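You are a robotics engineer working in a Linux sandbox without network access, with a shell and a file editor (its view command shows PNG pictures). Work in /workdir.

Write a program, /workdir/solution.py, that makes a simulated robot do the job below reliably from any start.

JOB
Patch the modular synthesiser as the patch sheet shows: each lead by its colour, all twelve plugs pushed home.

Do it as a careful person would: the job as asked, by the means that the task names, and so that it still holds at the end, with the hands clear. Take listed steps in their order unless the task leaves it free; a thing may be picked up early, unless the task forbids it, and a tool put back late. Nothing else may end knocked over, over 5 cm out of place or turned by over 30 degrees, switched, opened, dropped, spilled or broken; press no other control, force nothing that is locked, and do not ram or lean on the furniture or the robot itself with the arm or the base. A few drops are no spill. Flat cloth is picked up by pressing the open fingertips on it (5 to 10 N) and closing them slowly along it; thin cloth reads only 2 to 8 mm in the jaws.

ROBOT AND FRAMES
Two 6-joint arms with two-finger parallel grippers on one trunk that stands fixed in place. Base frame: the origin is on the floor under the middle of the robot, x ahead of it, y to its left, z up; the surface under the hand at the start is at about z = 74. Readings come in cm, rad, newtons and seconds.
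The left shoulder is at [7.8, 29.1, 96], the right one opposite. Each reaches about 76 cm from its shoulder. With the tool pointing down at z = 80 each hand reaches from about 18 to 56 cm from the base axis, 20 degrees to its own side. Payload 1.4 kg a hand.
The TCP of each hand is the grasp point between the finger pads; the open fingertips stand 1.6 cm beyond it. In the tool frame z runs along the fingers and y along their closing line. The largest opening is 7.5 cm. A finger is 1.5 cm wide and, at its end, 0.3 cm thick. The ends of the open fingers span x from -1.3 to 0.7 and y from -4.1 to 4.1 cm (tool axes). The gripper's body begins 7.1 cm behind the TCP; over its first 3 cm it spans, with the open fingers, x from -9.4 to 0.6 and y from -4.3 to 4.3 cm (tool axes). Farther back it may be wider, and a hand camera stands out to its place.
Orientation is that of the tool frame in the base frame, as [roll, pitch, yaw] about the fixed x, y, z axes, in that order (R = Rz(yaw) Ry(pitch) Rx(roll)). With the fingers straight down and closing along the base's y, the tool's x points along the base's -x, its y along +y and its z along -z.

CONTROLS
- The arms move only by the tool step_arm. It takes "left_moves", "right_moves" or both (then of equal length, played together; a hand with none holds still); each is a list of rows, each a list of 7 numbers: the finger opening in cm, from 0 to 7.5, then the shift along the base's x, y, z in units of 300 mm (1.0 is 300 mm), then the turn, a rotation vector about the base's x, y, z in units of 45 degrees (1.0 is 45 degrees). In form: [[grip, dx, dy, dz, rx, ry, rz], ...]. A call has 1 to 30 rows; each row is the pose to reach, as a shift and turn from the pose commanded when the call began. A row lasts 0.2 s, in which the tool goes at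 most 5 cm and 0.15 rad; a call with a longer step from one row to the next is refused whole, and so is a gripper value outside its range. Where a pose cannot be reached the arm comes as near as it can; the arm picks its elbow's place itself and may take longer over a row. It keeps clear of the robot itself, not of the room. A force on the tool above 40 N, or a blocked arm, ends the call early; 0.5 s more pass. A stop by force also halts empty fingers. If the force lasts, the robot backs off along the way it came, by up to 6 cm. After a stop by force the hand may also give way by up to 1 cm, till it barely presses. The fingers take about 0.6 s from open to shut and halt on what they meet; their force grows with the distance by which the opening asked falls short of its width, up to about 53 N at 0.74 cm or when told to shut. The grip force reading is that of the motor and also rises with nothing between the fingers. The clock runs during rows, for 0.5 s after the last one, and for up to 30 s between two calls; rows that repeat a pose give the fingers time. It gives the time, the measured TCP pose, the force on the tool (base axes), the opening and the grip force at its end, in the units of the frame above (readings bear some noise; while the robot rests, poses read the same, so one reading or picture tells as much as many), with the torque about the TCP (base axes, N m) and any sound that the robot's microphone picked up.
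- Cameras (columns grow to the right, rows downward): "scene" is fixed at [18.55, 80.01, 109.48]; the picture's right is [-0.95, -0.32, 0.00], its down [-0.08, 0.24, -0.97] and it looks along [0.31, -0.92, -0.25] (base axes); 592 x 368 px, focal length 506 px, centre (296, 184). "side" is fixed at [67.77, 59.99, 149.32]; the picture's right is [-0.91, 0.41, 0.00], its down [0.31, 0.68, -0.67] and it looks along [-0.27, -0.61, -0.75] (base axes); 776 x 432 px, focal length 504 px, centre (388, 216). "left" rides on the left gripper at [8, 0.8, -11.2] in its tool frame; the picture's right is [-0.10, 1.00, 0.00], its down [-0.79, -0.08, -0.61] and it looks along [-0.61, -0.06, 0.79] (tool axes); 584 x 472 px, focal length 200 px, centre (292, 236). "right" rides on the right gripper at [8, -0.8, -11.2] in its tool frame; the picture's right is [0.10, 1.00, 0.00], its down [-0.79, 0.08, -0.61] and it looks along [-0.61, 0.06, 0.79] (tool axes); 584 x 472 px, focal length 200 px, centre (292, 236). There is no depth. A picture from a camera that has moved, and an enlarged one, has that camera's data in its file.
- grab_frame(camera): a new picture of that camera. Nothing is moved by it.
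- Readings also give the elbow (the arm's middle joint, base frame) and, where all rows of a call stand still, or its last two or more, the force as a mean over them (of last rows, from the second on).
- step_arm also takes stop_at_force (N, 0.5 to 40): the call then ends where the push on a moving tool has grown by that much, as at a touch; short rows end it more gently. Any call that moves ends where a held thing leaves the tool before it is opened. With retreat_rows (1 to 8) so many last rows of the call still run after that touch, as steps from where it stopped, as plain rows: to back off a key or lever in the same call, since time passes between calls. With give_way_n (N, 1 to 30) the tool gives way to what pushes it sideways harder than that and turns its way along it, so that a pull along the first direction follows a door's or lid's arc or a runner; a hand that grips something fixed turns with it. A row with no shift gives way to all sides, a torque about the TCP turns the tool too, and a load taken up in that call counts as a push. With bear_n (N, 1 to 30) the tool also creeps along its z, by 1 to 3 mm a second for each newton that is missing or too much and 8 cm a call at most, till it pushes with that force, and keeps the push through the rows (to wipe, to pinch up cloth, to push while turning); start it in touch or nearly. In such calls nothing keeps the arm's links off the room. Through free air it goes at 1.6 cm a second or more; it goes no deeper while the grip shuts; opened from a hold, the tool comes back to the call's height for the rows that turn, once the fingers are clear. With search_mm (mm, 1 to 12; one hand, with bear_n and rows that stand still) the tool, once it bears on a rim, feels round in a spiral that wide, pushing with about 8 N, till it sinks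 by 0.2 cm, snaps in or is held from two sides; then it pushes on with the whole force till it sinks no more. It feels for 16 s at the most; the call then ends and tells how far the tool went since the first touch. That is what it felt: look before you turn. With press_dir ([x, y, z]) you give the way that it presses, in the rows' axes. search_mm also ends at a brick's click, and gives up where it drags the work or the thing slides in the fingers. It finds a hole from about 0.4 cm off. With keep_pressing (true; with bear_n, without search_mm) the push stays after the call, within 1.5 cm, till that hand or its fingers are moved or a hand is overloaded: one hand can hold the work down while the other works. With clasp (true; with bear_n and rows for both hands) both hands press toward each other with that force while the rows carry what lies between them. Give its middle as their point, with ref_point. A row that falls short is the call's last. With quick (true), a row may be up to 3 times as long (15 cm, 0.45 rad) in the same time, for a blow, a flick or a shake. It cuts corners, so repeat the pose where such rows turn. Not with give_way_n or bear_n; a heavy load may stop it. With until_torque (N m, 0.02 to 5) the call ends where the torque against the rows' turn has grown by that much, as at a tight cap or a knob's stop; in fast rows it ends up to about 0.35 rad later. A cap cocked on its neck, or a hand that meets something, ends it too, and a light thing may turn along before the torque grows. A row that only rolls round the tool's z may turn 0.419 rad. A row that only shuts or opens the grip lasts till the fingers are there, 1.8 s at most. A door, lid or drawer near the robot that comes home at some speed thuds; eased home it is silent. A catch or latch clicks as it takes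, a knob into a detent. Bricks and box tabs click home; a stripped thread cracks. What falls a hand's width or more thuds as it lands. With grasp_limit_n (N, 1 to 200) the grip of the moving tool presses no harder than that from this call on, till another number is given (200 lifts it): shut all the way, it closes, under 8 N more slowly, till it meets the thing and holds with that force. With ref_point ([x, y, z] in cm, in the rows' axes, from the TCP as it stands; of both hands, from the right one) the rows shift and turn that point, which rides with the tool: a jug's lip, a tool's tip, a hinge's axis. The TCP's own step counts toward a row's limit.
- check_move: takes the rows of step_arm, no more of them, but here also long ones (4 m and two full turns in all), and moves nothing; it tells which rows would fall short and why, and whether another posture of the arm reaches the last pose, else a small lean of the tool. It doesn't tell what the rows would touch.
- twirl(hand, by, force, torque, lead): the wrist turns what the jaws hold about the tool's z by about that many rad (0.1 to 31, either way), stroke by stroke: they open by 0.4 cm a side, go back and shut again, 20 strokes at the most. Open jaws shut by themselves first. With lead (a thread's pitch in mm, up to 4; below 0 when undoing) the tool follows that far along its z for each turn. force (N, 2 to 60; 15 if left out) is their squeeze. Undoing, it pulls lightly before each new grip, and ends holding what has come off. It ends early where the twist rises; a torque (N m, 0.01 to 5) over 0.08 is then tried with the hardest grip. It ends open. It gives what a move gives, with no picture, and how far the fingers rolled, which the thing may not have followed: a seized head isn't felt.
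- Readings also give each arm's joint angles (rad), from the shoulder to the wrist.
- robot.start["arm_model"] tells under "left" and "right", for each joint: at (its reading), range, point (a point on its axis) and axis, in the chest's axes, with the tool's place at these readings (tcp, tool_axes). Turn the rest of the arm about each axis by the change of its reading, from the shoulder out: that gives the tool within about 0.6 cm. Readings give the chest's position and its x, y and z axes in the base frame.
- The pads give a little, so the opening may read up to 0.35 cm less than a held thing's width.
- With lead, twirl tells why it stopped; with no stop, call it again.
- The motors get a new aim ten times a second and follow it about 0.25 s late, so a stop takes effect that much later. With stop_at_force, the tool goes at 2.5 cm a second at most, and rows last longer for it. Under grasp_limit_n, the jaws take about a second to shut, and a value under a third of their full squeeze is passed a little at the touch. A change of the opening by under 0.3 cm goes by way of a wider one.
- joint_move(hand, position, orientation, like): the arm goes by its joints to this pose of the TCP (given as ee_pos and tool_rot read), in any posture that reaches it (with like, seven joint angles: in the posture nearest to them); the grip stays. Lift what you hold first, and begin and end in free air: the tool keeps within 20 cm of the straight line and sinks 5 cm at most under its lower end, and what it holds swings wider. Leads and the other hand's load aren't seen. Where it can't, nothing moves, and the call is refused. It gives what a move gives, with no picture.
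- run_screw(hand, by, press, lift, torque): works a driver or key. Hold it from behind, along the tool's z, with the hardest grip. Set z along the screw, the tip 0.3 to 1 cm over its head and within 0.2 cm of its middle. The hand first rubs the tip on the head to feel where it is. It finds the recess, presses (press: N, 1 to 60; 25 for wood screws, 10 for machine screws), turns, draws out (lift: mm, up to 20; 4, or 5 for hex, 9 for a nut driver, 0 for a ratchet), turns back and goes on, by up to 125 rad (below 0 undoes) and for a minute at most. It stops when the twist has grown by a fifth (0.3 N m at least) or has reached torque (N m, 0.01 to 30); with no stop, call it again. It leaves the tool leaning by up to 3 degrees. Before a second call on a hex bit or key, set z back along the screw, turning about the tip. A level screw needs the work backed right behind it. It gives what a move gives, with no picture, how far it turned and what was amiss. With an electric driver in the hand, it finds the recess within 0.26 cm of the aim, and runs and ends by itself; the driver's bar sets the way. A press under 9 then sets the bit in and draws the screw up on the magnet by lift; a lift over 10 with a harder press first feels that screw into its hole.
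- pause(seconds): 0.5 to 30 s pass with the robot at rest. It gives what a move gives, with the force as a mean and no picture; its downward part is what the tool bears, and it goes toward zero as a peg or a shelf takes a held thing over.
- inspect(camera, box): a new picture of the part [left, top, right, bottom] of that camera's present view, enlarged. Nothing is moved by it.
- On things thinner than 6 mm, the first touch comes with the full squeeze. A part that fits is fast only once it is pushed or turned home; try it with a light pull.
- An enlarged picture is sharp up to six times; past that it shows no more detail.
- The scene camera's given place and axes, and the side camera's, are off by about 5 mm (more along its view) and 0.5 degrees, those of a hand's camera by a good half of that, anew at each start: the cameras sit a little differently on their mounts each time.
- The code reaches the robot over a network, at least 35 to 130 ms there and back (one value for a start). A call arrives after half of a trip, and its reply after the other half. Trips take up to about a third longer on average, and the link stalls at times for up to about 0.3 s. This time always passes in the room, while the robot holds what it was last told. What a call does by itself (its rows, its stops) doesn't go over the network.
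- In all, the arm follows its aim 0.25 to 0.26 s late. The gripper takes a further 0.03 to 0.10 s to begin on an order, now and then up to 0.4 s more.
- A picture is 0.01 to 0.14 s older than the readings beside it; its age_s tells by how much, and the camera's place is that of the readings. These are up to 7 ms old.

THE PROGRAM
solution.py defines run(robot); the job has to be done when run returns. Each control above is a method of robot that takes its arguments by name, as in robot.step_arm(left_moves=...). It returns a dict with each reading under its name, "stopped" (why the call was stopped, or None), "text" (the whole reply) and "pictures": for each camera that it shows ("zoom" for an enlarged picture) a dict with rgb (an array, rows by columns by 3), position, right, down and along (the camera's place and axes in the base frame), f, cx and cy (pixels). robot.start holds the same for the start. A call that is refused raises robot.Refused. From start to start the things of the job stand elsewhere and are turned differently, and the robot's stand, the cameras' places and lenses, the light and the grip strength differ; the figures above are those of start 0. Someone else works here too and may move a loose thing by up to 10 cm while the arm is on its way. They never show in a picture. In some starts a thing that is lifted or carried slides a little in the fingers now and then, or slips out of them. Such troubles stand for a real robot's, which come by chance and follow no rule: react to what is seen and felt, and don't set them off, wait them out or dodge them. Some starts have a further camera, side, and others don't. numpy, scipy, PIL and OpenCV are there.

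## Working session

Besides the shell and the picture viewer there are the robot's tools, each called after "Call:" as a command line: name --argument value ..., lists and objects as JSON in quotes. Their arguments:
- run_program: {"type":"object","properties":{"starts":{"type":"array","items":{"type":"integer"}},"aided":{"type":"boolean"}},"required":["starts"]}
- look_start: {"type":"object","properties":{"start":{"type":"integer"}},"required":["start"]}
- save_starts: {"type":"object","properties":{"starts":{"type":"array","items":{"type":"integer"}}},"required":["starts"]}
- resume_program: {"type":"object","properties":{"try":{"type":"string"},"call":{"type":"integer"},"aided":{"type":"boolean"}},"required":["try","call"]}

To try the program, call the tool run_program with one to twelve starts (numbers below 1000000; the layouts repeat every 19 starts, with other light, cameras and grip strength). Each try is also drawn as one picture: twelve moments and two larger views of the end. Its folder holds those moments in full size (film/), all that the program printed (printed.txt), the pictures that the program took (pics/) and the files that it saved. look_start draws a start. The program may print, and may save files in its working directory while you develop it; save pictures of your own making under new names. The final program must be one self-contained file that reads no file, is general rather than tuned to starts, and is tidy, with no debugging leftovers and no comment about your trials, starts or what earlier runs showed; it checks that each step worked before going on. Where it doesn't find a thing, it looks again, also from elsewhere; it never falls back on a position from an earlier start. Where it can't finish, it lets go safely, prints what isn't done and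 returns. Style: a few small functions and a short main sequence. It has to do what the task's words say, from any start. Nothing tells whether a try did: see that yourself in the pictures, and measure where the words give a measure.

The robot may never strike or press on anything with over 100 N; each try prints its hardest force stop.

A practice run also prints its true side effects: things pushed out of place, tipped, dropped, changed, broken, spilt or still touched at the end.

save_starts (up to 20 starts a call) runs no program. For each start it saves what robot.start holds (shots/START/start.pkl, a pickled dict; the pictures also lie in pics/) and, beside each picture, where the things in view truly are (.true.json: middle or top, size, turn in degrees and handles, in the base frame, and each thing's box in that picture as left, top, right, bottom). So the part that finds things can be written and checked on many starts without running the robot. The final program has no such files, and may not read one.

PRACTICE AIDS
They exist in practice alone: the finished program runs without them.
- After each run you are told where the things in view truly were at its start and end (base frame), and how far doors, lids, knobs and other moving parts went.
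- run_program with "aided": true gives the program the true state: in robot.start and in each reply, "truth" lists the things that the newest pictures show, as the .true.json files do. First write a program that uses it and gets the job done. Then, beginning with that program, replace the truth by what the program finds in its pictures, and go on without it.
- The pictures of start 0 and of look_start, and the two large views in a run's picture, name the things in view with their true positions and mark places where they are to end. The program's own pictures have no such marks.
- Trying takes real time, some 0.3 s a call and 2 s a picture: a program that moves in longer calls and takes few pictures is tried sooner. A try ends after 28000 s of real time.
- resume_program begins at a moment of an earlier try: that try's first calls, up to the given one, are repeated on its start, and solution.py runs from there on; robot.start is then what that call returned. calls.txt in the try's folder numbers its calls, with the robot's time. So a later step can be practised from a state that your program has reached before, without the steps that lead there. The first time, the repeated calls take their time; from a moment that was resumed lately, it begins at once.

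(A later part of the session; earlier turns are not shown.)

View /workdir/view/a.png

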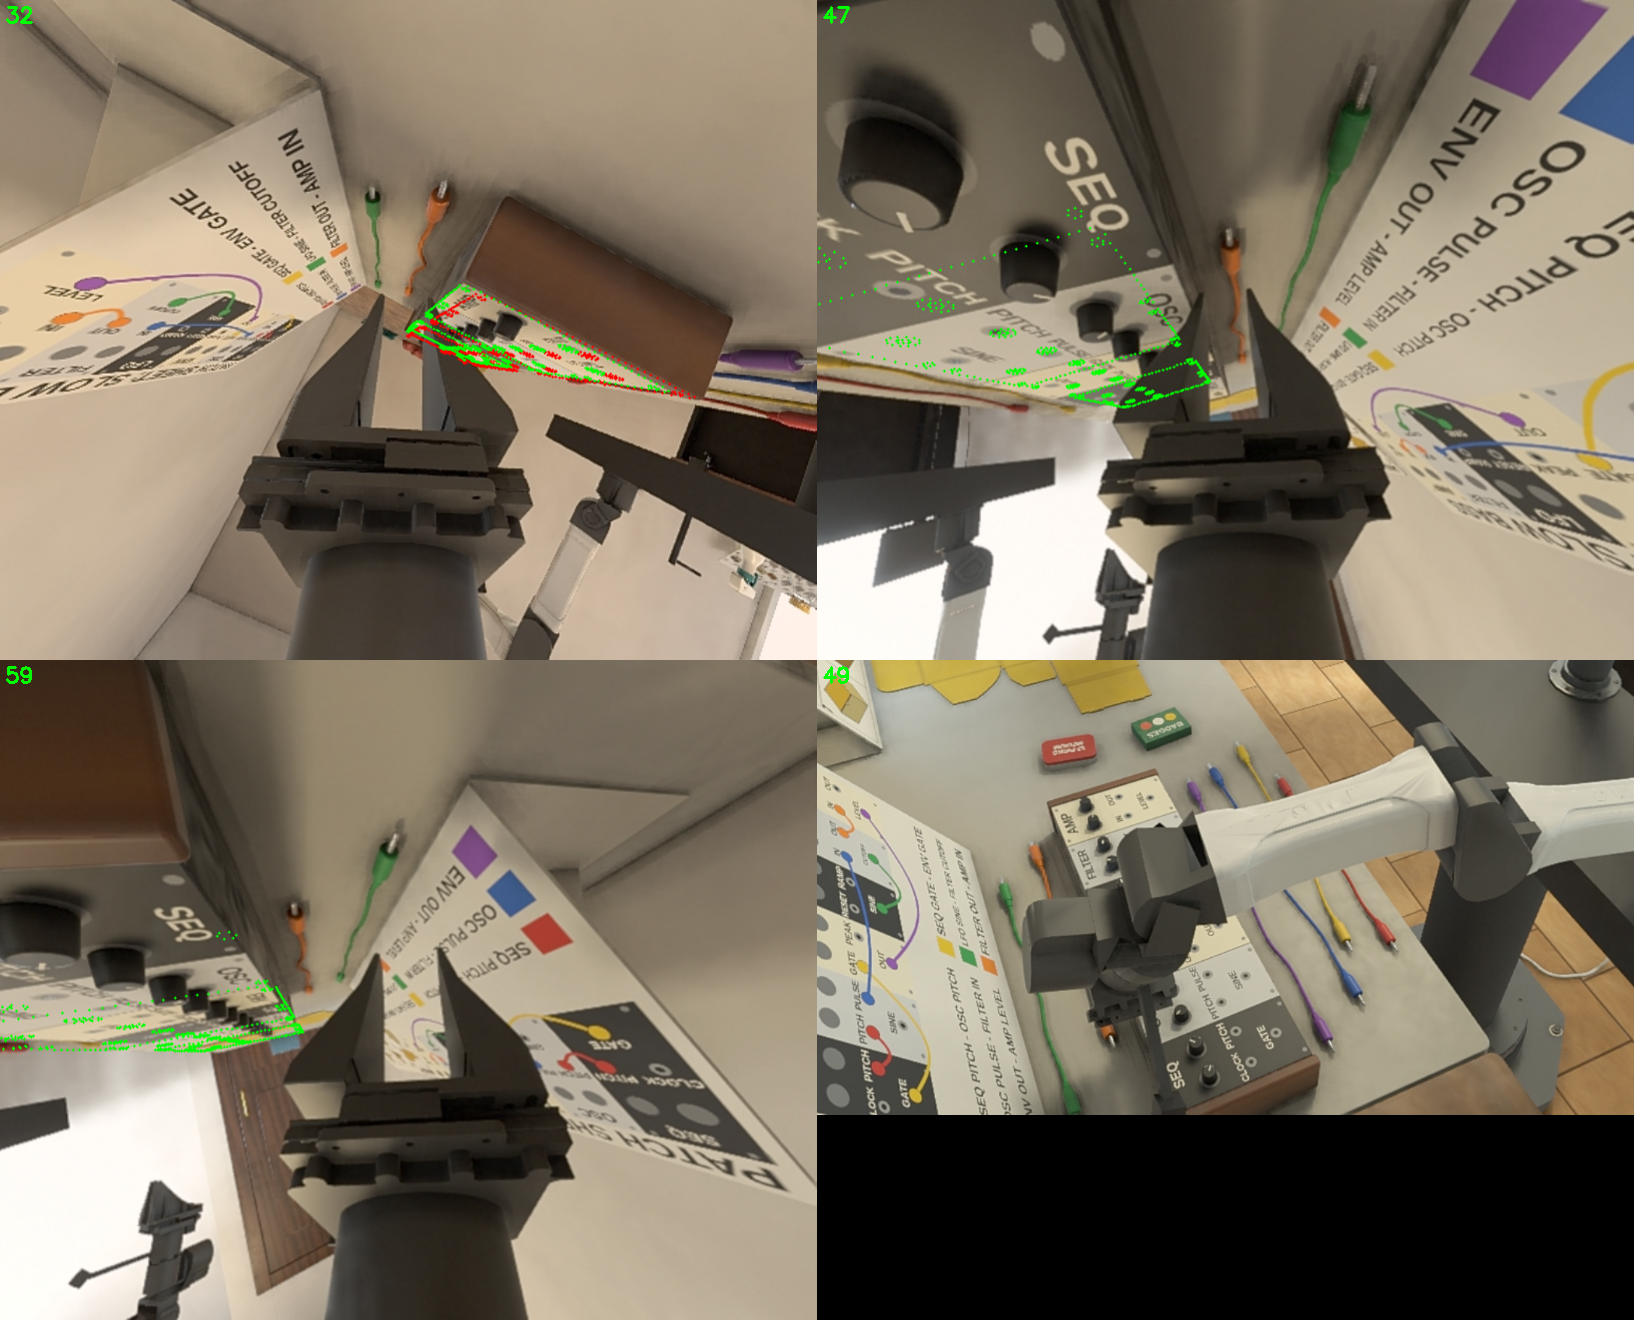

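```bash
cd /workdir; ls; wc -l src/*.py dev/*.py; cat src/a_geom.py src/b_pic.py
```

```text
__pycache__
dev
pics
runs
shots
solution.py
src
start0
view
   173 src/a_geom.py
   185 src/b_pic.py
   115 src/b_plug.py
   197 src/c_arm.py
   253 src/d_plan.py
    46 src/dev.py
   156 src/e_find.py
   267 src/f_work.py
    53 dev/base0.py
    20 dev/e1.py
    13 dev/e2.py
    23 dev/e3.py
    32 dev/e4.py
    22 dev/e5.py
    39 dev/e6.py
    16 dev/gv.py
    32 dev/kin.py
    10 dev/kin0.py
    17 dev/lib.py
    44 dev/meas.py
    52 dev/mock.py
    14 dev/mont.py
    16 dev/plot.py
    25 dev/reach.py
    70 dev/reg.py
    37 dev/sh.py
    19 dev/t1.py
    33 dev/t10.py
    22 dev/t11.py
    12 dev/t12.py
    29 dev/t13.py
    30 dev/t2.py
    12 dev/t20.py
    14 dev/t21.py
    22 dev/t22.py
    35 dev/t23.py
    11 dev/t24.py
    13 dev/t3.py
    13 dev/t4.py
    14 dev/t5.py
    33 dev/t6.py
    17 dev/t7.py
    14 dev/t8.py
    20 dev/t9.py
    25 dev/u.py
     1 dev/x.py
  2316 total
"""Patch the modular synthesiser as its patch sheet shows.

Lengths are in cm. Work is planned in the synth frame: the origin lies on the panel in the middle of the rear row
of jacks, x points to the rear, y to the left and z up.
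"""
from contextlib import suppress
from dataclasses import dataclass, replace

import cv2
import numpy as np
from scipy.spatial.transform import Rotation

X, Y, Z = np.eye(3)
HANDS = ("left", "right")

# The patch: each lead's hue (degrees), length, and two jacks.
LEADS = {"orange": (24, 22, "FILTER OUT", "AMP IN"), "green": (136, 24, "LFO SINE", "FILTER CUTOFF"),
         "blue": (223.5, 32, "OSC PULSE", "FILTER IN"), "red": (1.5, 22, "SEQ PITCH", "OSC PITCH"),
         "yellow": (49, 28, "ENV GATE", "SEQ GATE"), "purple": (264, 34, "ENV OUT", "AMP LEVEL")}

# The synthesiser.
MODULES = {"SEQ": ("CLOCK", "PITCH", "GATE"), "OSC": ("PITCH", "PULSE", "SINE"), "ENV": ("GATE", "PEAK", "OUT"),
           "LFO": ("RESET", "RAMP", "SINE"), "FILTER": ("IN", "OUT", "CUTOFF"), "AMP": ("IN", "OUT", "LEVEL")}
JACKS = {f"{module} {name}": np.array([x, 17.5 - 7 * m + y, 0.0])
         for m, (module, names) in enumerate(MODULES.items())
         for name, (x, y) in zip(names, ((0, 1.75), (0, -1.75), (-3.4, 0)))}
DARK_MODULES = (0, 3)
PANEL_FRONT, PANEL_REAR, CASE_END = -5.52, 7.93, 22.2
TABLE = -5.0
TABLE_HEIGHT = 74.0

# A plug's pose has z along the pin and its origin FACE behind the front face. The profile is the radius by z.
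FACE, PIN_LENGTH, PLUG_RADIUS = 1.0, 1.4, 0.6
PLUG_PROFILE = ((-2.4, -1.6, -1.2, FACE), (0.27, 0.41, 0.6, 0.6))
LOOSE = 0.25  # a plug that stands higher than this above the panel is not home
ROUNDS = 1

# The arms.
SHOULDERS = {"left": np.array([6.0, 30.0, 96.0]), "right": np.array([6.0, -30.0, 96.0])}
SHOULDER_OFFSET, UPPER_ARM, FOREARM, FOREARM_BEND, WRIST_LINK = 2.0, 26.4, 25.225, 0.2402, 7.4
WRIST_TO_TCP = np.array([4.4, 0.0, 16.63])
FINGERTIP = np.array([0.125, 0.0, 1.6])
JOINT_LOW = np.array([-2.5, -1.5, 0.4, -1.51, -1.35, -2.03])
JOINT_HIGH = np.array([2.5, 2.0, 3.02, 1.51, 1.35, 2.03])
SLACK = np.array([0.005, 0.013, 0.0115, 0.0075, 0.0075, 0.0075])  # rad by which friction keeps each joint behind its aim
STIFFNESS = np.array([8000, 8000, 8000, 1000, 1000, 1000])  # N cm / rad


# ---------------------------------------------------------------- geometry

def norm(v):
    return np.linalg.norm(v, axis=-1)


def unit(v):
    return v / (norm(v)[..., None] + 1e-12)


def dot(a, b):
    return (a * b).sum(-1)


def heading(angle):
    return np.stack([np.cos(angle), np.sin(angle), 0 * angle], -1)


def turn(rotvec):
    return Rotation.from_rotvec(rotvec).as_matrix()


def rotvec(R):
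    return Rotation.from_matrix(R).as_rotvec()


@dataclass
class Pose:
    """A position and three axes (the columns of R), or a stack of such."""
    p: np.ndarray
    R: np.ndarray

    def __matmul__(self, other):
        return Pose(self.p + (self.R @ other.p[..., None])[..., 0], self.R @ other.R)

    def __getitem__(self, index):
        return Pose(self.p[index], self.R[index])

    def inverse(self):
        back = np.swapaxes(self.R, -1, -2)
        return Pose(-(back @ self.p[..., None])[..., 0], back)

    def outer(self, points):
        return points @ np.swapaxes(self.R, -1, -2) + self.p[..., None, :]

    def inner(self, points):
        return (points - self.p[..., None, :]) @ self.R

    def shifted(self, by):
        p = self.p + by
        return Pose(p, np.broadcast_to(self.R, p.shape + (3,)))

    def twisted(self, twist):
        """Turned about its own position by twist[:3], then shifted by twist[3:]."""
        return Pose(self.p + twist[..., 3:], turn(twist[..., :3]) @ self.R)

    def twist_to(self, other):
        return np.concatenate([rotvec(other.R @ np.swapaxes(self.R, -1, -2)), other.p - self.p], -1)


def pointing(p, z):
    """Poses at p with their z along the given directions."""
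    p, z = np.broadcast_arrays(p, unit(z))
    x = unit(np.cross(np.where(abs(z[..., 2:]) < 0.95, Z, X), z))
    return Pose(p, np.stack([x, np.cross(z, x), z], -1))


def aligned(plug, other):
    """The pose `other`, spun about its z to be as like `plug` as can be."""
    a, b = plug.R[:, 2], other.R[:, 2]
    return Pose(other.p, turn(unit(np.cross(a, b)) * np.arctan2(norm(np.cross(a, b)), a @ b)) @ plug.R)


def home_pose(jack):
    return pointing(JACKS[jack] + FACE * Z, -Z)


def joint_angles(hand, tool):
    """The joint angles for tool poses in the base frame. Where one is out of reach, the arm comes out straight."""
    x, y, z = np.moveaxis(tool.R, -1, 0)
    wrist = tool.p - tool.R @ WRIST_TO_TCP - SHOULDERS[hand]
    swing = np.arctan2(wrist[..., 1], wrist[..., 0])
    out, side = heading(swing), heading(swing + np.pi / 2)
    pitch = np.arctan2(dot(z, out), z[..., 2]) % (2 * np.pi)
    hinge = np.sin(pitch)[..., None] * Z - np.cos(pitch)[..., None] * out
    r = norm(wrist[..., :2]) - SHOULDER_OFFSET - WRIST_LINK * np.sin(pitch)
    h = wrist[..., 2] - WRIST_LINK * np.cos(pitch)
    bend = np.arccos(np.clip((r * r + h * h - UPPER_ARM ** 2 - FOREARM ** 2) / (2 * UPPER_ARM * FOREARM), -1, 1))
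    lift = np.arctan2(r, h) - np.arctan2(FOREARM * np.sin(bend), UPPER_ARM + FOREARM * np.cos(bend))
    return np.stack([swing, lift, bend + FOREARM_BEND, pitch - lift - bend - FOREARM_BEND,
                     np.arcsin(np.clip(dot(z, side), -1, 1)), np.arctan2(dot(y, hinge), -dot(x, hinge))], -1)


def joint_margin(q):
    return np.minimum(q - JOINT_LOW, JOINT_HIGH - q).min(-1)


def arm_chain(hand, q):
    """For joint angles: a point on each joint's axis, each axis, and the tool's pose, in the base frame."""
    swing, lift, elbow, nod, yaw, roll = np.moveaxis(q[..., None], -2, 0)
    out, side = heading(swing[..., 0]), heading(swing[..., 0] + np.pi / 2)

    def link(pitch):
        return np.sin(pitch) * out + np.cos(pitch) * Z

    pitch = lift + elbow + nod
    steps = [SHOULDERS[hand] + 0 * out, SHOULDER_OFFSET * out, UPPER_ARM * link(lift),
             FOREARM * link(lift + elbow - FOREARM_BEND), WRIST_LINK * link(pitch), 0 * out]
    points = np.cumsum(np.stack(steps, -2), -2)
    hinge = link(pitch - np.pi / 2)
    z = np.cos(yaw) * link(pitch) + np.sin(yaw) * side
    x = np.sin(roll) * np.cross(hinge, z) - np.cos(roll) * hinge
    R = np.stack([x, np.cross(z, x), z], -1)
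    axes = np.stack([Z + 0 * out, side, side, side, hinge, z], -2)
    return points, axes, Pose(points[..., -1, :] + R @ WRIST_TO_TCP, R)


def box_distance(points, low, high):
    beyond = np.maximum(np.float32(low) - points, points - np.float32(high))
    return norm(np.maximum(beyond, 0)) + np.minimum(beyond.max(-1), 0)


def grid(*axes):
    """Every combination of the values, one a row."""
    return np.stack(np.meshgrid(*axes, indexing="ij"), -1).reshape(-1, len(axes)).astype(float)

# ---------------------------------------------------------------- pictures

@dataclass
class Picture:
    rgb: np.ndarray
    pose: Pose
    f: float
    centre: np.ndarray
    white: np.ndarray = 120.0

    @staticmethod
    def of(data):
        axes = Rotation.from_matrix(np.stack([data["right"], data["down"], data["along"]], 1)).as_matrix()
        return Picture(np.asarray(data["rgb"]), Pose(np.array(data["position"], float), axes), data["f"],
                       np.array([data["cx"], data["cy"]]))

    @property
    def size(self):
        return np.array(self.rgb.shape[1::-1])

    def pixels(self, points, pose=None):
        seen = (pose or self.pose).inner(points)
        return np.where(seen[..., 2:] > 1, self.centre + self.f * seen[..., :2] / np.maximum(seen[..., 2:], 1), -1e4)

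    def rays(self, pixels):
        """The ways from the camera through pixels, each 1 cm deep."""
        return np.concatenate([(pixels - self.centre) / self.f, 1 + 0 * pixels[..., :1]], -1) @ self.pose.R.T

    def scale(self, point):
        """Pixels per cm at a point."""
        return self.f / dot(point - self.pose.p, self.pose.R[:, 2])

    def shows(self, pixels, border=0):
        return ((pixels > border) & (pixels < self.size - border)).all(-1)

    def normals(self, points, tangents, outward):
        """The picture's unit normals to edges that run along `tangents`, on the side of `outward`."""
        here = self.pixels(points)
        normal = unit((self.pixels(points + 0.01 * tangents) - here)[:, ::-1] * [1, -1])
        return normal * np.sign(dot(self.pixels(points + 0.01 * outward) - here, normal))[:, None]


def sample(image, pixels):
    grid = (pixels.reshape(-1, pixels.shape[-2], 2) - 0.5).astype(np.float32)
    return cv2.remap(image, grid, None, cv2.INTER_LINEAR).reshape(pixels.shape[:-1] + image.shape[2:])


def blur(image, sigma):
    return cv2.GaussianBlur(image, (0, 0), sigma)


def nearest_rise(image, pixels, normals, reach):
    """Along each normal, the place of the nearest strong rise of the image, and the rise there."""
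    steps = np.arange(-reach - 1, reach + 1.1, 0.5)
    profile = sample(image, pixels[:, None] + steps[:, None] * normals[:, None])
    rise, steps = profile[:, 2:] - profile[:, :-2], steps[1:-1]
    best = np.clip(np.argmax(rise * np.exp(-0.22 * (steps / reach) ** 2), 1), 1, len(steps) - 2)
    before, peak, after = (rise[np.arange(len(best)), best + k] for k in (-1, 0, 1))
    is_peak = (peak >= before) & (peak >= after)
    offset = steps[best] + is_peak * 0.25 * (before - after) / np.minimum(before - 2 * peak + after, -1e-6)
    return pixels + offset[:, None] * normals, np.maximum(peak, 0) * is_peak


def robust_fit(errors, x, prior, weights, tolerance):
    """Minimise errors(x), in pixels, with a Gaussian prior about 0; gives x, its covariance and the errors."""
    for _ in range(4):
        e = errors(x + np.vstack([0 * x, 1e-4 * np.eye(len(x))]))
        slope, e = (e[1:] - e[0]).T / 1e-4, e[0]
        w = 4 * weights / (1 + (e / tolerance) ** 2)
        covariance = np.linalg.inv(slope.T @ (slope * w[:, None]) + np.linalg.inv(prior))
        x = x - covariance @ (slope.T @ (w * e) + np.linalg.solve(prior, x))
    return x, covariance, e


def random_search(score, prior, blurs):
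    """The offset with the best score(offsets, blur), sought among ever closer samples of a Gaussian prior."""
    rng, x, spread = np.random.default_rng(0), np.zeros(len(prior)), prior
    for k, sigma in enumerate(blurs):
        samples = rng.multivariate_normal(x, spread, 500 if k else 2000)
        best = samples[np.argsort(-score(samples, sigma))[:25]]
        x = best[:8 if k else 1].mean(0)
        spread = 0.7 * (best - x).T @ (best - x) / len(best) + 0.2 * spread
    return x


# ---------------------------------------------------------------- seeing the panel

def panel_edges():
    """Points on the panel's edges, the direction to the brighter side of each, and its weight (1 for printed circles)."""
    edges = []

    def circle(x, y, radius, sign, count):
        edges.extend([*(np.array([x, y, 0]) + radius * e), *(sign * e), 1.0]
                     for e in heading(np.arange(count) * 2 * np.pi / count))

    for m in range(len(MODULES)):
        y, sign = 17.5 - 7 * m, -1 if m in DARK_MODULES else 1
        for x, dy in ((0, 1.75), (0, -1.75), (-3.4, 0)):
            circle(x, y + dy, 0.22, 1, 8)
            circle(x, y + dy, 0.53, sign, 12)
        for x, dy in ((7.5, 2.71), (7.5, -2.71), (-5.085, 2.71), (-5.085, -2.71)):
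            circle(x, y + dy, 0.225, sign, 6)
        if sign > 0:
            edges.extend([PANEL_FRONT, y + dy, 0, *X, 0.7] for dy in np.arange(-3, 3.1, 0.5))
            edges.extend([PANEL_REAR, y + dy, 0, *-X, 0.2] for dy in np.arange(-3, 3.1, 0.5))
    for y, sign in ((14, -1), (0, 1), (-7, -1), (-21, 1)):
        edges.extend([x, y, 0, *(sign * Y), 0.7] for x in np.arange(-5.2, 7.8, 0.4))
    edges = np.array(edges)
    return edges[:, :3], edges[:, 3:6], edges[:, 6]


def locate_camera(picture, prior):
    """The twist that corrects the picture's pose so that the panel's edges fit, with its covariance; or None."""
    points, brighter, weights = panel_edges()
    keep = picture.shows(picture.pixels(points), 4)
    if keep.sum() < 60:
        return None
    points, brighter, weights = points[keep], brighter[keep], weights[keep]
    normals = picture.normals(points, np.cross(brighter, Z), brighter)
    grey = np.log(picture.rgb.astype(np.float32).mean(2) + 25)

    def pixels(twists):
        return picture.pixels(points, picture.pose.twisted(twists))

    def score(twists, sigma):
        slope = np.dstack(np.gradient(blur(grey, sigma))[::-1]) * np.float32(2.5 * sigma)
        return dot(sample(slope / (norm(slope)[..., None] + 0.25), pixels(twists)), normals) @ weights

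    doubt = np.median(pixels(np.random.default_rng(0).multivariate_normal(np.zeros(6), prior, 30)).std(0))
    twist = random_search(score, prior, np.geomspace(max(1.5, doubt / 5), 1.2, 9 if doubt > 6 else 4))
    smooth = blur(grey, 0.8)
    for reach in (5, 3, 2, 2):
        found, rise = nearest_rise(smooth, pixels(twist), normals, reach)
        usable = (rise > 0.03) & picture.shows(found, 4)
        twist, covariance, errors = robust_fit(lambda t: dot(pixels(t) - found, normals), twist, 4 * prior,
                                               usable * weights * np.minimum(rise / 0.1, 1), reach / 4)
    fitting = usable & (abs(errors) < 0.8)
    circles = weights == 1
    note('panel', int(fitting[circles].sum()), int(circles.sum()), int(fitting[~circles].sum()), int((~circles).sum()), 'doubt %.1f' % doubt, np.degrees(twist[:3]), twist[3:])  # DEV
    if fitting[circles].sum() < max(30, 0.25 * circles.sum()):
        return None
    return twist, covariance



def flat_pose(x, y, yaw):
    return Pose(np.stack([x, y, 0 * x + TABLE_HEIGHT - TABLE], -1), turn(np.multiply.outer(yaw, Z)))


def likely_synth_poses(picture):
    """The poses in the base frame at which the picture best matches the modules' pattern of dark and light."""
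    points = grid([-5, -2, 1.5, 7.3], np.arange(-20.1, 21, 1.75), [0])
    pattern = np.where(np.isin((21 - points[:, 1]) // 7, DARK_MODULES), -1.0, 1.0)
    pattern = unit(pattern - pattern.mean())
    grey = blur(np.log(picture.rgb.astype(np.float32).mean(2) + 25), 1.0)

    def match(places):
        seen = sample(grey, picture.pixels(flat_pose(*places.T).outer(points)))
        seen -= seen.mean(1, keepdims=True)
        return seen @ pattern / (norm(seen) + 1)

    places = grid(np.arange(25, 80, 2), np.arange(-60, 60, 2), np.arange(-1.6, 1.6, 0.08))
    scores = np.concatenate([match(part) for part in np.array_split(places, 20)])
    for _ in range(3):
        rough = places[np.argmax(scores)]
        scores[norm((places - rough) / [6, 6, 0.3]) < 1] = -1
        yield flat_pose(*rough + random_search(lambda by, _: match(rough + by), np.diag([1, 1, 0.04]) ** 2, range(4)))


def placement_doubt(picture):
    """The covariance of a picture's twist while the synth's pose is known only roughly."""
    lever = np.eye(6)
    lever[3:, :3] = np.cross(np.eye(3), picture.pose.p).T
    return lever @ np.diag([0.008, 0.008, 0.02, 0.6, 0.8, 0.6]) ** 2 @ lever.T


def table_colour(picture):
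    """The colour in which the picture shows the grey table before the synth, or None."""
    pixels = picture.pixels(grid(np.arange(-21, -8), np.arange(-24, 24), [TABLE]))
    pixels = pixels[picture.shows(pixels, 2)]
    if len(pixels) < 150:
        return None
    colours = sample(picture.rgb, pixels)
    return np.median(colours[colours.min(1) >= np.median(colours.min(1))], 0)
```

```bash
cd /workdir; cat src/b_plug.py src/c_arm.py
```

```text
# ---------------------------------------------------------------- seeing plugs

PROTRUDING = np.arange(30) < 10  # the points of a plug's outline that stand out of the jaws


def colour_maps(picture, colour):
    """How surely each pixel has a lead's colour (0 to 1), and how strongly it is tinted that way."""
    hue = LEADS[colour][0]
    rgb = blur(picture.rgb.astype(np.float32), 0.7) / np.float32(picture.white)
    hsv = cv2.cvtColor(rgb, cv2.COLOR_RGB2HSV)
    off = abs((hsv[..., 0] - hue + 180) % 360 - 180)
    width, pale = (11, 0.36) if hue < 60 else (22, 0.22)
    sure = np.clip((width - off) / 4 + 0.5, 0, 1) * np.clip((hsv[..., 1] * hsv[..., 2] / (hsv[..., 2] + 0.12) - pale) * 8 + 0.5, 0, 1)
    return sure, rgb @ np.cos(np.radians(hue - np.float32([0, 120, 240])))


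def plug_outline(plug, eye):
    """Points on plugs' outlines as seen from `eye` (the first six on the front face), and the outward way at each."""
    pin, view = plug.R[..., None, :, 2], unit(plug.p - eye)[..., None, :]
    slant, across = dot(pin, view)[..., None], unit(np.cross(pin, view))
    away, ahead = np.cross(across, pin) * np.sign(slant), unit(pin - slant * view)
    sine = np.outer([0.42, 0.6, 0.78], [1, -1]).reshape(-1, 1)
    cosine = np.sqrt(1 - sine ** 2)
    face = FACE * pin + PLUG_RADIUS * (sine * across - cosine * away)
    face_out = unit(sine * abs(slant) * across + cosine * ahead)
    z = np.repeat([0.8, 0.6, 0.4, 0.15, -0.1, -0.4, -0.7, -1.0, -1.4, -1.75, -2.0, -2.25], 2)[:, None]
    radius = np.interp(z, *PLUG_PROFILE)
    taper = (radius - np.interp(z - 0.01, *PLUG_PROFILE)) / 0.01
    cosine = np.minimum(taper * abs(slant) / np.sqrt(1.0001 - slant ** 2), 0.9)
    radial = np.resize([1, -1], z.shape) * np.sqrt(1 - cosine ** 2) * across + cosine * away
    return (plug.p[..., None, :] + np.concatenate([face, z * pin + radius * radial], -2),
            np.concatenate([face_out, unit(radial - taper * pin)], -2))


def outline_contrast(picture, image, plugs, gap):
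    """How much brighter the image is `gap` inside the plugs' outlines than outside, at each point of them."""
    points, outward = plug_outline(plugs, picture.pose.p)
    return sample(image, picture.pixels(points - gap * outward)) - sample(image, picture.pixels(points + gap * outward))


def guess_plugs(picture, colour):
    """Rough poses of what may be plugs: places where the colour is as thick as a plug, the likeliest first."""
    sure = colour_maps(picture, colour)[0]
    solid = cv2.morphologyEx(np.uint8(sure > 0.5), cv2.MORPH_CLOSE, np.ones((3, 3), np.uint8))
    thickness = blur(cv2.distanceTransform(solid, cv2.DIST_L2, 5), 1.0)
    rows, columns = np.nonzero((thickness > 1.3) & (thickness >= cv2.dilate(thickness, np.ones((9, 9), np.uint8))))
    rays = picture.rays(np.stack([columns, rows], 1) + 0.5)
    soft, found = blur(sure, 1.0), []
    for ray, half_width in zip(rays, thickness[rows, columns]):
        on_table = (TABLE + PLUG_RADIUS - picture.pose.p[2]) / min(ray[2], -1e-3)
        depths = on_table * np.array([1, 0.9, 0.8, 0.7, 0.6])
        places = picture.pose.p + depths[:, None] * ray
        places = places[in_work_area(places) & (abs(np.log(PLUG_RADIUS * picture.f / depths / half_width) - 0.25) < 0.55)]
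        if len(places):
            pins = unit(heading(np.arange(24) * np.pi / 12) - np.array([0, 0.6, 1.6])[:, None, None] * Z).reshape(-1, 3)
            middles = places[:, None, None] + np.array([-0.6, 0, 0.6])[:, None, None] * pins
            plugs = pointing(middles.reshape(-1, 3), np.broadcast_to(pins, middles.shape).reshape(-1, 3))
            contrast = outline_contrast(picture, soft, plugs, 0.25)
            scores = 0.7 * contrast.mean(1) + 0.3 * contrast[:, :6].mean(1)
            found.append((scores.max(), plugs[np.argmax(scores)]))
    guesses = []
    for score, plug in sorted(found, key=lambda item: -item[0]):
        if score > 0.35 and all(norm(picture.pixels(plug.p[None]) - picture.pixels(other.p[None]))[0]
                                > 2 * picture.scale(plug.p) for other in guesses):
            guesses.append(plug)
            note('guess %s %.2f' % (colour, score), plug.p, plug.R[:, 2])  # DEV
    return guesses


def in_work_area(points):
    return ((points > [-32, -36, TABLE - 1]) & (points < [24, 36, 9])).all(-1)


def fit_plug(picture, colour, guess, prior, visible=np.ones(30, bool)):
    """Fit a plug's outline near a guess whose twist has the covariance `prior`.

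    Gives the pose, its covariance, and which points of the outline fit.
    """
    sure, tint = colour_maps(picture, colour)
    scale, inverse = picture.scale(guess.p), np.linalg.inv(prior)

    def score(twists, sigma):
        contrast = outline_contrast(picture, blur(sure, max(sigma * scale, 0.7)), guess.twisted(twists), 1.3 * sigma) * np.where(visible, 1, 0.3)
        return contrast.sum(1) + contrast[:, :6].sum(1) - 0.2 * dot(twists @ inverse, twists)

    def pixels(twists):
        return picture.pixels(plug_outline(guess.twisted(twists), picture.pose.p)[0])

    twist = random_search(score, prior, np.geomspace(0.22, 0.07, 6))
    for reach in (0.1, 0.06, 0.04):
        points, outward = plug_outline(guess.twisted(twist), picture.pose.p)
        inward = unit(picture.pixels(points - 0.01 * outward) - picture.pixels(points))
        found, rise = nearest_rise(tint, picture.pixels(points), inward, max(2, round(reach * scale)))
        usable = visible & (rise > 0.015) & (sample(sure, found + (2 + 0.1 * scale) * inward) > 0.3) & picture.shows(found, 3)
        twist, covariance, errors = robust_fit(lambda t: dot(pixels(t) - found, inward), twist, prior,
                                               usable * 0.15, max(0.6, reach * scale / 3))
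    fitlog(picture, colour, guess, prior, guess.twisted(twist), covariance, usable & (abs(errors) < 0.7 + 0.02 * scale))  # DEV
    return guess.twisted(twist), covariance, usable & (abs(errors) < 0.7 + 0.02 * scale)


def spread(angle, shift, depth=0.0, view=Z):
    """A twist's covariance: `angle` and `shift` every way, and `depth` more along `view`."""
    covariance = np.diag([angle] * 3 + [shift] * 3) ** 2
    covariance[3:, 3:] += depth ** 2 * np.outer(unit(view), unit(view))
    return covariance


def held_spread(tool, plug):
    """The covariance of a held plug's twist: it may have slid and turned between the jaws, but hardly across them."""
    closing = tool.R[:, 1]
    covariance = spread(0.025, 0.25, 0.25, plug.R[:, 2])
    covariance[:3, :3] += 0.06 ** 2 * np.outer(closing, closing)
    return covariance


# ---------------------------------------------------------------- the arms

class Trouble(Exception):
    """A step did not work."""


def gravity_torques(points, axes, tool):
    """Roughly what the arm's weight puts on its second to fifth joint, in N m."""
    masses = ((1.4, points[..., 1:3, :].mean(-2), 2), (1.0, points[..., 2:4, :].mean(-2), 3),
              (0.9, points[..., 4, :], 4), (0.7, tool.p - 7 * tool.R[..., 2], 6))
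    return np.stack([sum(0.098 * kg * dot(axes[..., j, :], np.cross(Z, centre - points[..., j, :]))
                         for kg, centre, link in masses if link > j) for j in range(1, 5)], -1)


class Arm:
    """One arm, moved in the synth frame.

    The motors' readings are off by joint offsets, sag and a shift, and the camera sits askew on its mount. A Kalman
    filter learns these errors from each picture of the panel; its last six values take what is left, and fade as the
    arm moves.
    """
    OFFSETS, SAG, SHIFT, MOUNT, REST = slice(0, 6), slice(6, 10), slice(10, 13), slice(13, 19), slice(19, 25)
    PRIOR = np.repeat([0.04, 0.002, 0.01, 1.2, 0.006, 0.25, 0.004, 0.12], [6, 3, 1, 3, 3, 3, 3, 3])

    def __init__(self, rig, hand):
        self.rig, self.hand = rig, hand
        self.lens = Picture.of(rig.robot.start["pictures"][hand])
        self.mount = self.reading().inverse() @ self.lens.pose
        self.errors, self.doubt = np.zeros(len(self.PRIOR)), np.diag(self.PRIOR ** 2)
        self.opening, self.aim, self.looks, self.grip = 7.5, self.joints(), 0, None

    def reading(self):
        return Pose(np.array(self.rig.state[f"{self.hand}_ee_pos"]),
                    Rotation.from_euler("xyz", self.rig.state[f"{self.hand}_tool_rot"]).as_matrix())

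    def joints(self):
        return joint_angles(self.hand, self.reading())

    def width(self):
        return self.rig.state[f"{self.hand}_gripper_width"]

    def joint_errors(self, q):
        sag = self.errors[self.SAG] * gravity_torques(*arm_chain(self.hand, q))
        return self.errors[self.OFFSETS] + sag @ np.eye(6)[1:5]

    def tool_error(self):
        return self.errors[self.REST] + np.r_[0, 0, 0, self.errors[self.SHIFT]]

    def pose(self, q=None):
        """The tool's true pose at these joint readings (by default the present ones)."""
        q = self.joints() if q is None else q
        return self.rig.synth.inverse() @ arm_chain(self.hand, q + self.joint_errors(q))[2].twisted(self.tool_error())

    def joints_for(self, tool):
        """What the joints read when the tool truly is at these poses."""
        q = joint_angles(self.hand, (self.rig.synth @ tool).twisted(-self.tool_error()))
        return q - self.joint_errors(q - self.errors[self.OFFSETS])

    def camera(self, tool=None):
        return (tool or self.pose()) @ self.mount.twisted(self.errors[self.MOUNT])

    def error_slopes(self):
        """How each error twists the camera."""
        q = self.joints()
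        points, axes, tool = arm_chain(self.hand, q + self.joint_errors(q))
        lens = (tool @ self.mount).p
        joints = np.hstack([axes, np.cross(axes, lens - points)]).T
        rest = np.eye(6)
        rest[3:, :3] = np.cross(np.eye(3), lens - tool.p).T
        slopes = [joints, joints[:, 1:5] * gravity_torques(points, axes, tool), np.eye(6)[:, 3:],
                  np.kron(np.eye(2), tool.R), rest]
        return np.kron(np.eye(2), self.rig.synth.R.T) @ np.hstack(slopes)

    def zoom(self, at=None, radius=None):
        return self.rig.photograph(self.hand, replace(self.lens, pose=self.camera()), at, radius)

    def look(self):
        """A picture, and whether the panel was found in it; the arm's errors are learnt from that."""
        picture, slopes = self.zoom(), self.error_slopes()
        expected = slopes @ self.doubt @ slopes.T
        found = picture.pose.p[2] > 2.5 and locate_camera(picture, expected + spread(0.002, 0.05))
        if found:
            gain = self.doubt @ slopes.T @ np.linalg.inv(expected + 4 * found[1] + 1e-8 * np.eye(6))
            self.errors += gain @ found[0]
            self.doubt -= gain @ slopes @ self.doubt
            self.doubt = (self.doubt + self.doubt.T) / 2
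            self.looks += 1
            picture.pose = self.camera()
        if found and picture.pose.p[2] > 15 and table_colour(picture) is not None:
            picture.white = self.lens.white = table_colour(picture)
        relog(picture, 'located' if found else 'UNLOCATED')  # DEV
        return picture, bool(found)

    def play(self, rows, opening=None, **options):
        """Play rows of joint angles; tells why the call was stopped, if it was."""
        self.opening = self.opening if opening is None else opening
        twists = arm_chain(self.hand, self.aim)[2].twist_to(arm_chain(self.hand, np.array(rows))[2])
        moves = np.column_stack([np.full(len(rows), self.opening), twists[:, 3:] / 30, twists[:, :3] / (np.pi / 4)])
        before = self.reading()
        self.rig.state = self.rig.robot.step_arm(**{f"{self.hand}_moves": moves.tolist()}, **options)
        stopped = self.rig.state["stopped"]
        self.rig.snaps += "snap" in str(self.rig.state.get("heard"))
        self.aim = self.joints() if stopped else rows[-1]
        moved = before.twist_to(self.reading())
        fade = np.ones(len(self.PRIOR))
        fade[self.REST] = np.exp(-norm(moved[:3]) / 0.8 - norm(moved[3:]) / 20 - 0.01)
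        self.errors *= fade
        self.doubt = self.doubt * np.outer(fade, fade) + np.diag((1 - fade ** 2) * self.PRIOR ** 2)
        played(self, len(rows))  # DEV
        return stopped

    def steer(self, aims, speed=4.0, hold=0, **options):
        """Lead the aim through these joint angles, by `speed` cm a row at most, and keep it for `hold` rows."""
        aims = np.vstack([self.aim, aims])
        fine = np.vstack([np.linspace(a, b, 10, endpoint=False) for a, b in zip(aims, aims[1:])] + [aims[-1]])
        tools = arm_chain(self.hand, fine)[2]
        steps = tools[:-1].twist_to(tools[1:])
        times = np.r_[0, np.cumsum(np.maximum(norm(steps[:, :3]) / 0.135, norm(steps[:, 3:]) / speed) + 1e-6)]
        ticks = np.r_[np.linspace(0, times[-1], int(np.ceil(times[-1])) + 1)[1:], [times[-1]] * hold]
        rows = np.column_stack([np.interp(ticks, times, angles) for angles in fine.T])
        for part in np.array_split(rows, (len(rows) + 19) // 20):
            stopped = self.play(part, **options)
            if stopped:
                return stopped
        return None

    def follow(self, path, speed=4.0, **options):
        """Go through joint angles, aiming ahead of each joint by what its friction holds it back."""
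        path = np.vstack([self.joints(), path])
        ahead = [np.clip(self.aim - path[0], -SLACK, SLACK)]
        for move in np.diff(path, axis=0):
            ahead.append(np.where(abs(move) > 0.0015, SLACK * np.sign(move), ahead[-1]))
        stopped = self.steer((path + ahead)[1:], speed, **options)
        if stopped:
            raise Trouble(f"the {self.hand} arm was stopped on its way")

    def trust_readings(self):
        """In free air: take what lies between aim and readings beyond friction as an error of the aim."""
        self.aim = self.joints() + np.clip(self.aim - self.joints(), -1.6 * SLACK, 1.6 * SLACK)

    def move(self, *goals, speed=2.0, **options):
        """Go straight from pose to pose."""
        path = []
        for start, goal in zip((self.pose(),) + goals, goals):
            twist = start.twist_to(goal)
            shares = np.linspace(0, 1, 2 + int(norm(twist[3:]) / 2.5 + norm(twist[:3]) / 0.2))[1:]
            path.extend(self.joints_for(start.twisted(np.outer(shares, twist))))
        self.follow(np.clip(path, JOINT_LOW, JOINT_HIGH), speed, **options)

    def settle(self, goal, tolerance=0.1, tries=3):
        """Go to a nearby pose and correct until the fingertips rest within `tolerance` of their place."""
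        for _ in range(tries):
            if norm(self.pose().outer(FINGERTIP[None]) - goal.outer(FINGERTIP[None]))[0] > tolerance:
                self.move(goal, speed=1.5)
        note('settle', self.pose().twist_to(goal)[3:], np.degrees(self.pose().twist_to(goal)[:3]))  # DEV

    def pushing_aim(self, tool, force):
        """The aim with which the soft joints hold the tool at a pose while it pushes down with `force`."""
        q = self.joints_for(tool)
        points, axes, at = arm_chain(self.hand, q)
        return q - force * np.cross(axes, at.outer(FINGERTIP[None]) - points)[..., 2] / STIFFNESS

    def set_opening(self, opening):
        self.play([self.aim], opening)
        return self.width()


class Rig:
    """The robot, its last readings, and what is known of the synth."""

    def __init__(self, robot):
        self.robot, self.state = robot, robot.start
        self.synth = None  # its pose in the base frame
        self.fixed = None  # the name of the fixed camera that found it, and its view
        self.seated = {}  # jack: the colour of the plug in it
        self.arms = [Arm(self, hand) for hand in HANDS]
        self.busy = None  # the arm that is over the table
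        self.clutter = np.zeros((0, 3))  # places on the table where leads lie
        self.snaps = self.failures = 0
        self.random = np.random.default_rng(0)

    def jacks_of(self, colour):
        return [jack for jack, held in self.seated.items() if held == colour]

    def photograph(self, camera, view, at=None, radius=None):
        """A picture from a camera whose whole `view` is known, enlarged to show `radius` around the point `at`."""
        if at is None:
            data = tapped(self.robot.grab_frame(camera=camera))["pictures"][camera]
        else:
            half = view.size * np.clip(radius * view.scale(at) / view.size.min(), 1 / 12, 1 / 2)
            middle = np.clip(view.pixels(at[None])[0], half, view.size - half)
            box = [int(round(edge)) for edge in (*(middle - half), *(middle + half))]
            data = tapped(self.robot.inspect(camera=camera, box=box))["pictures"]["zoom"]
        keep(camera, replace(Picture.of(data), pose=view.pose, white=view.white))  # DEV
        return replace(Picture.of(data), pose=view.pose, white=view.white)
```

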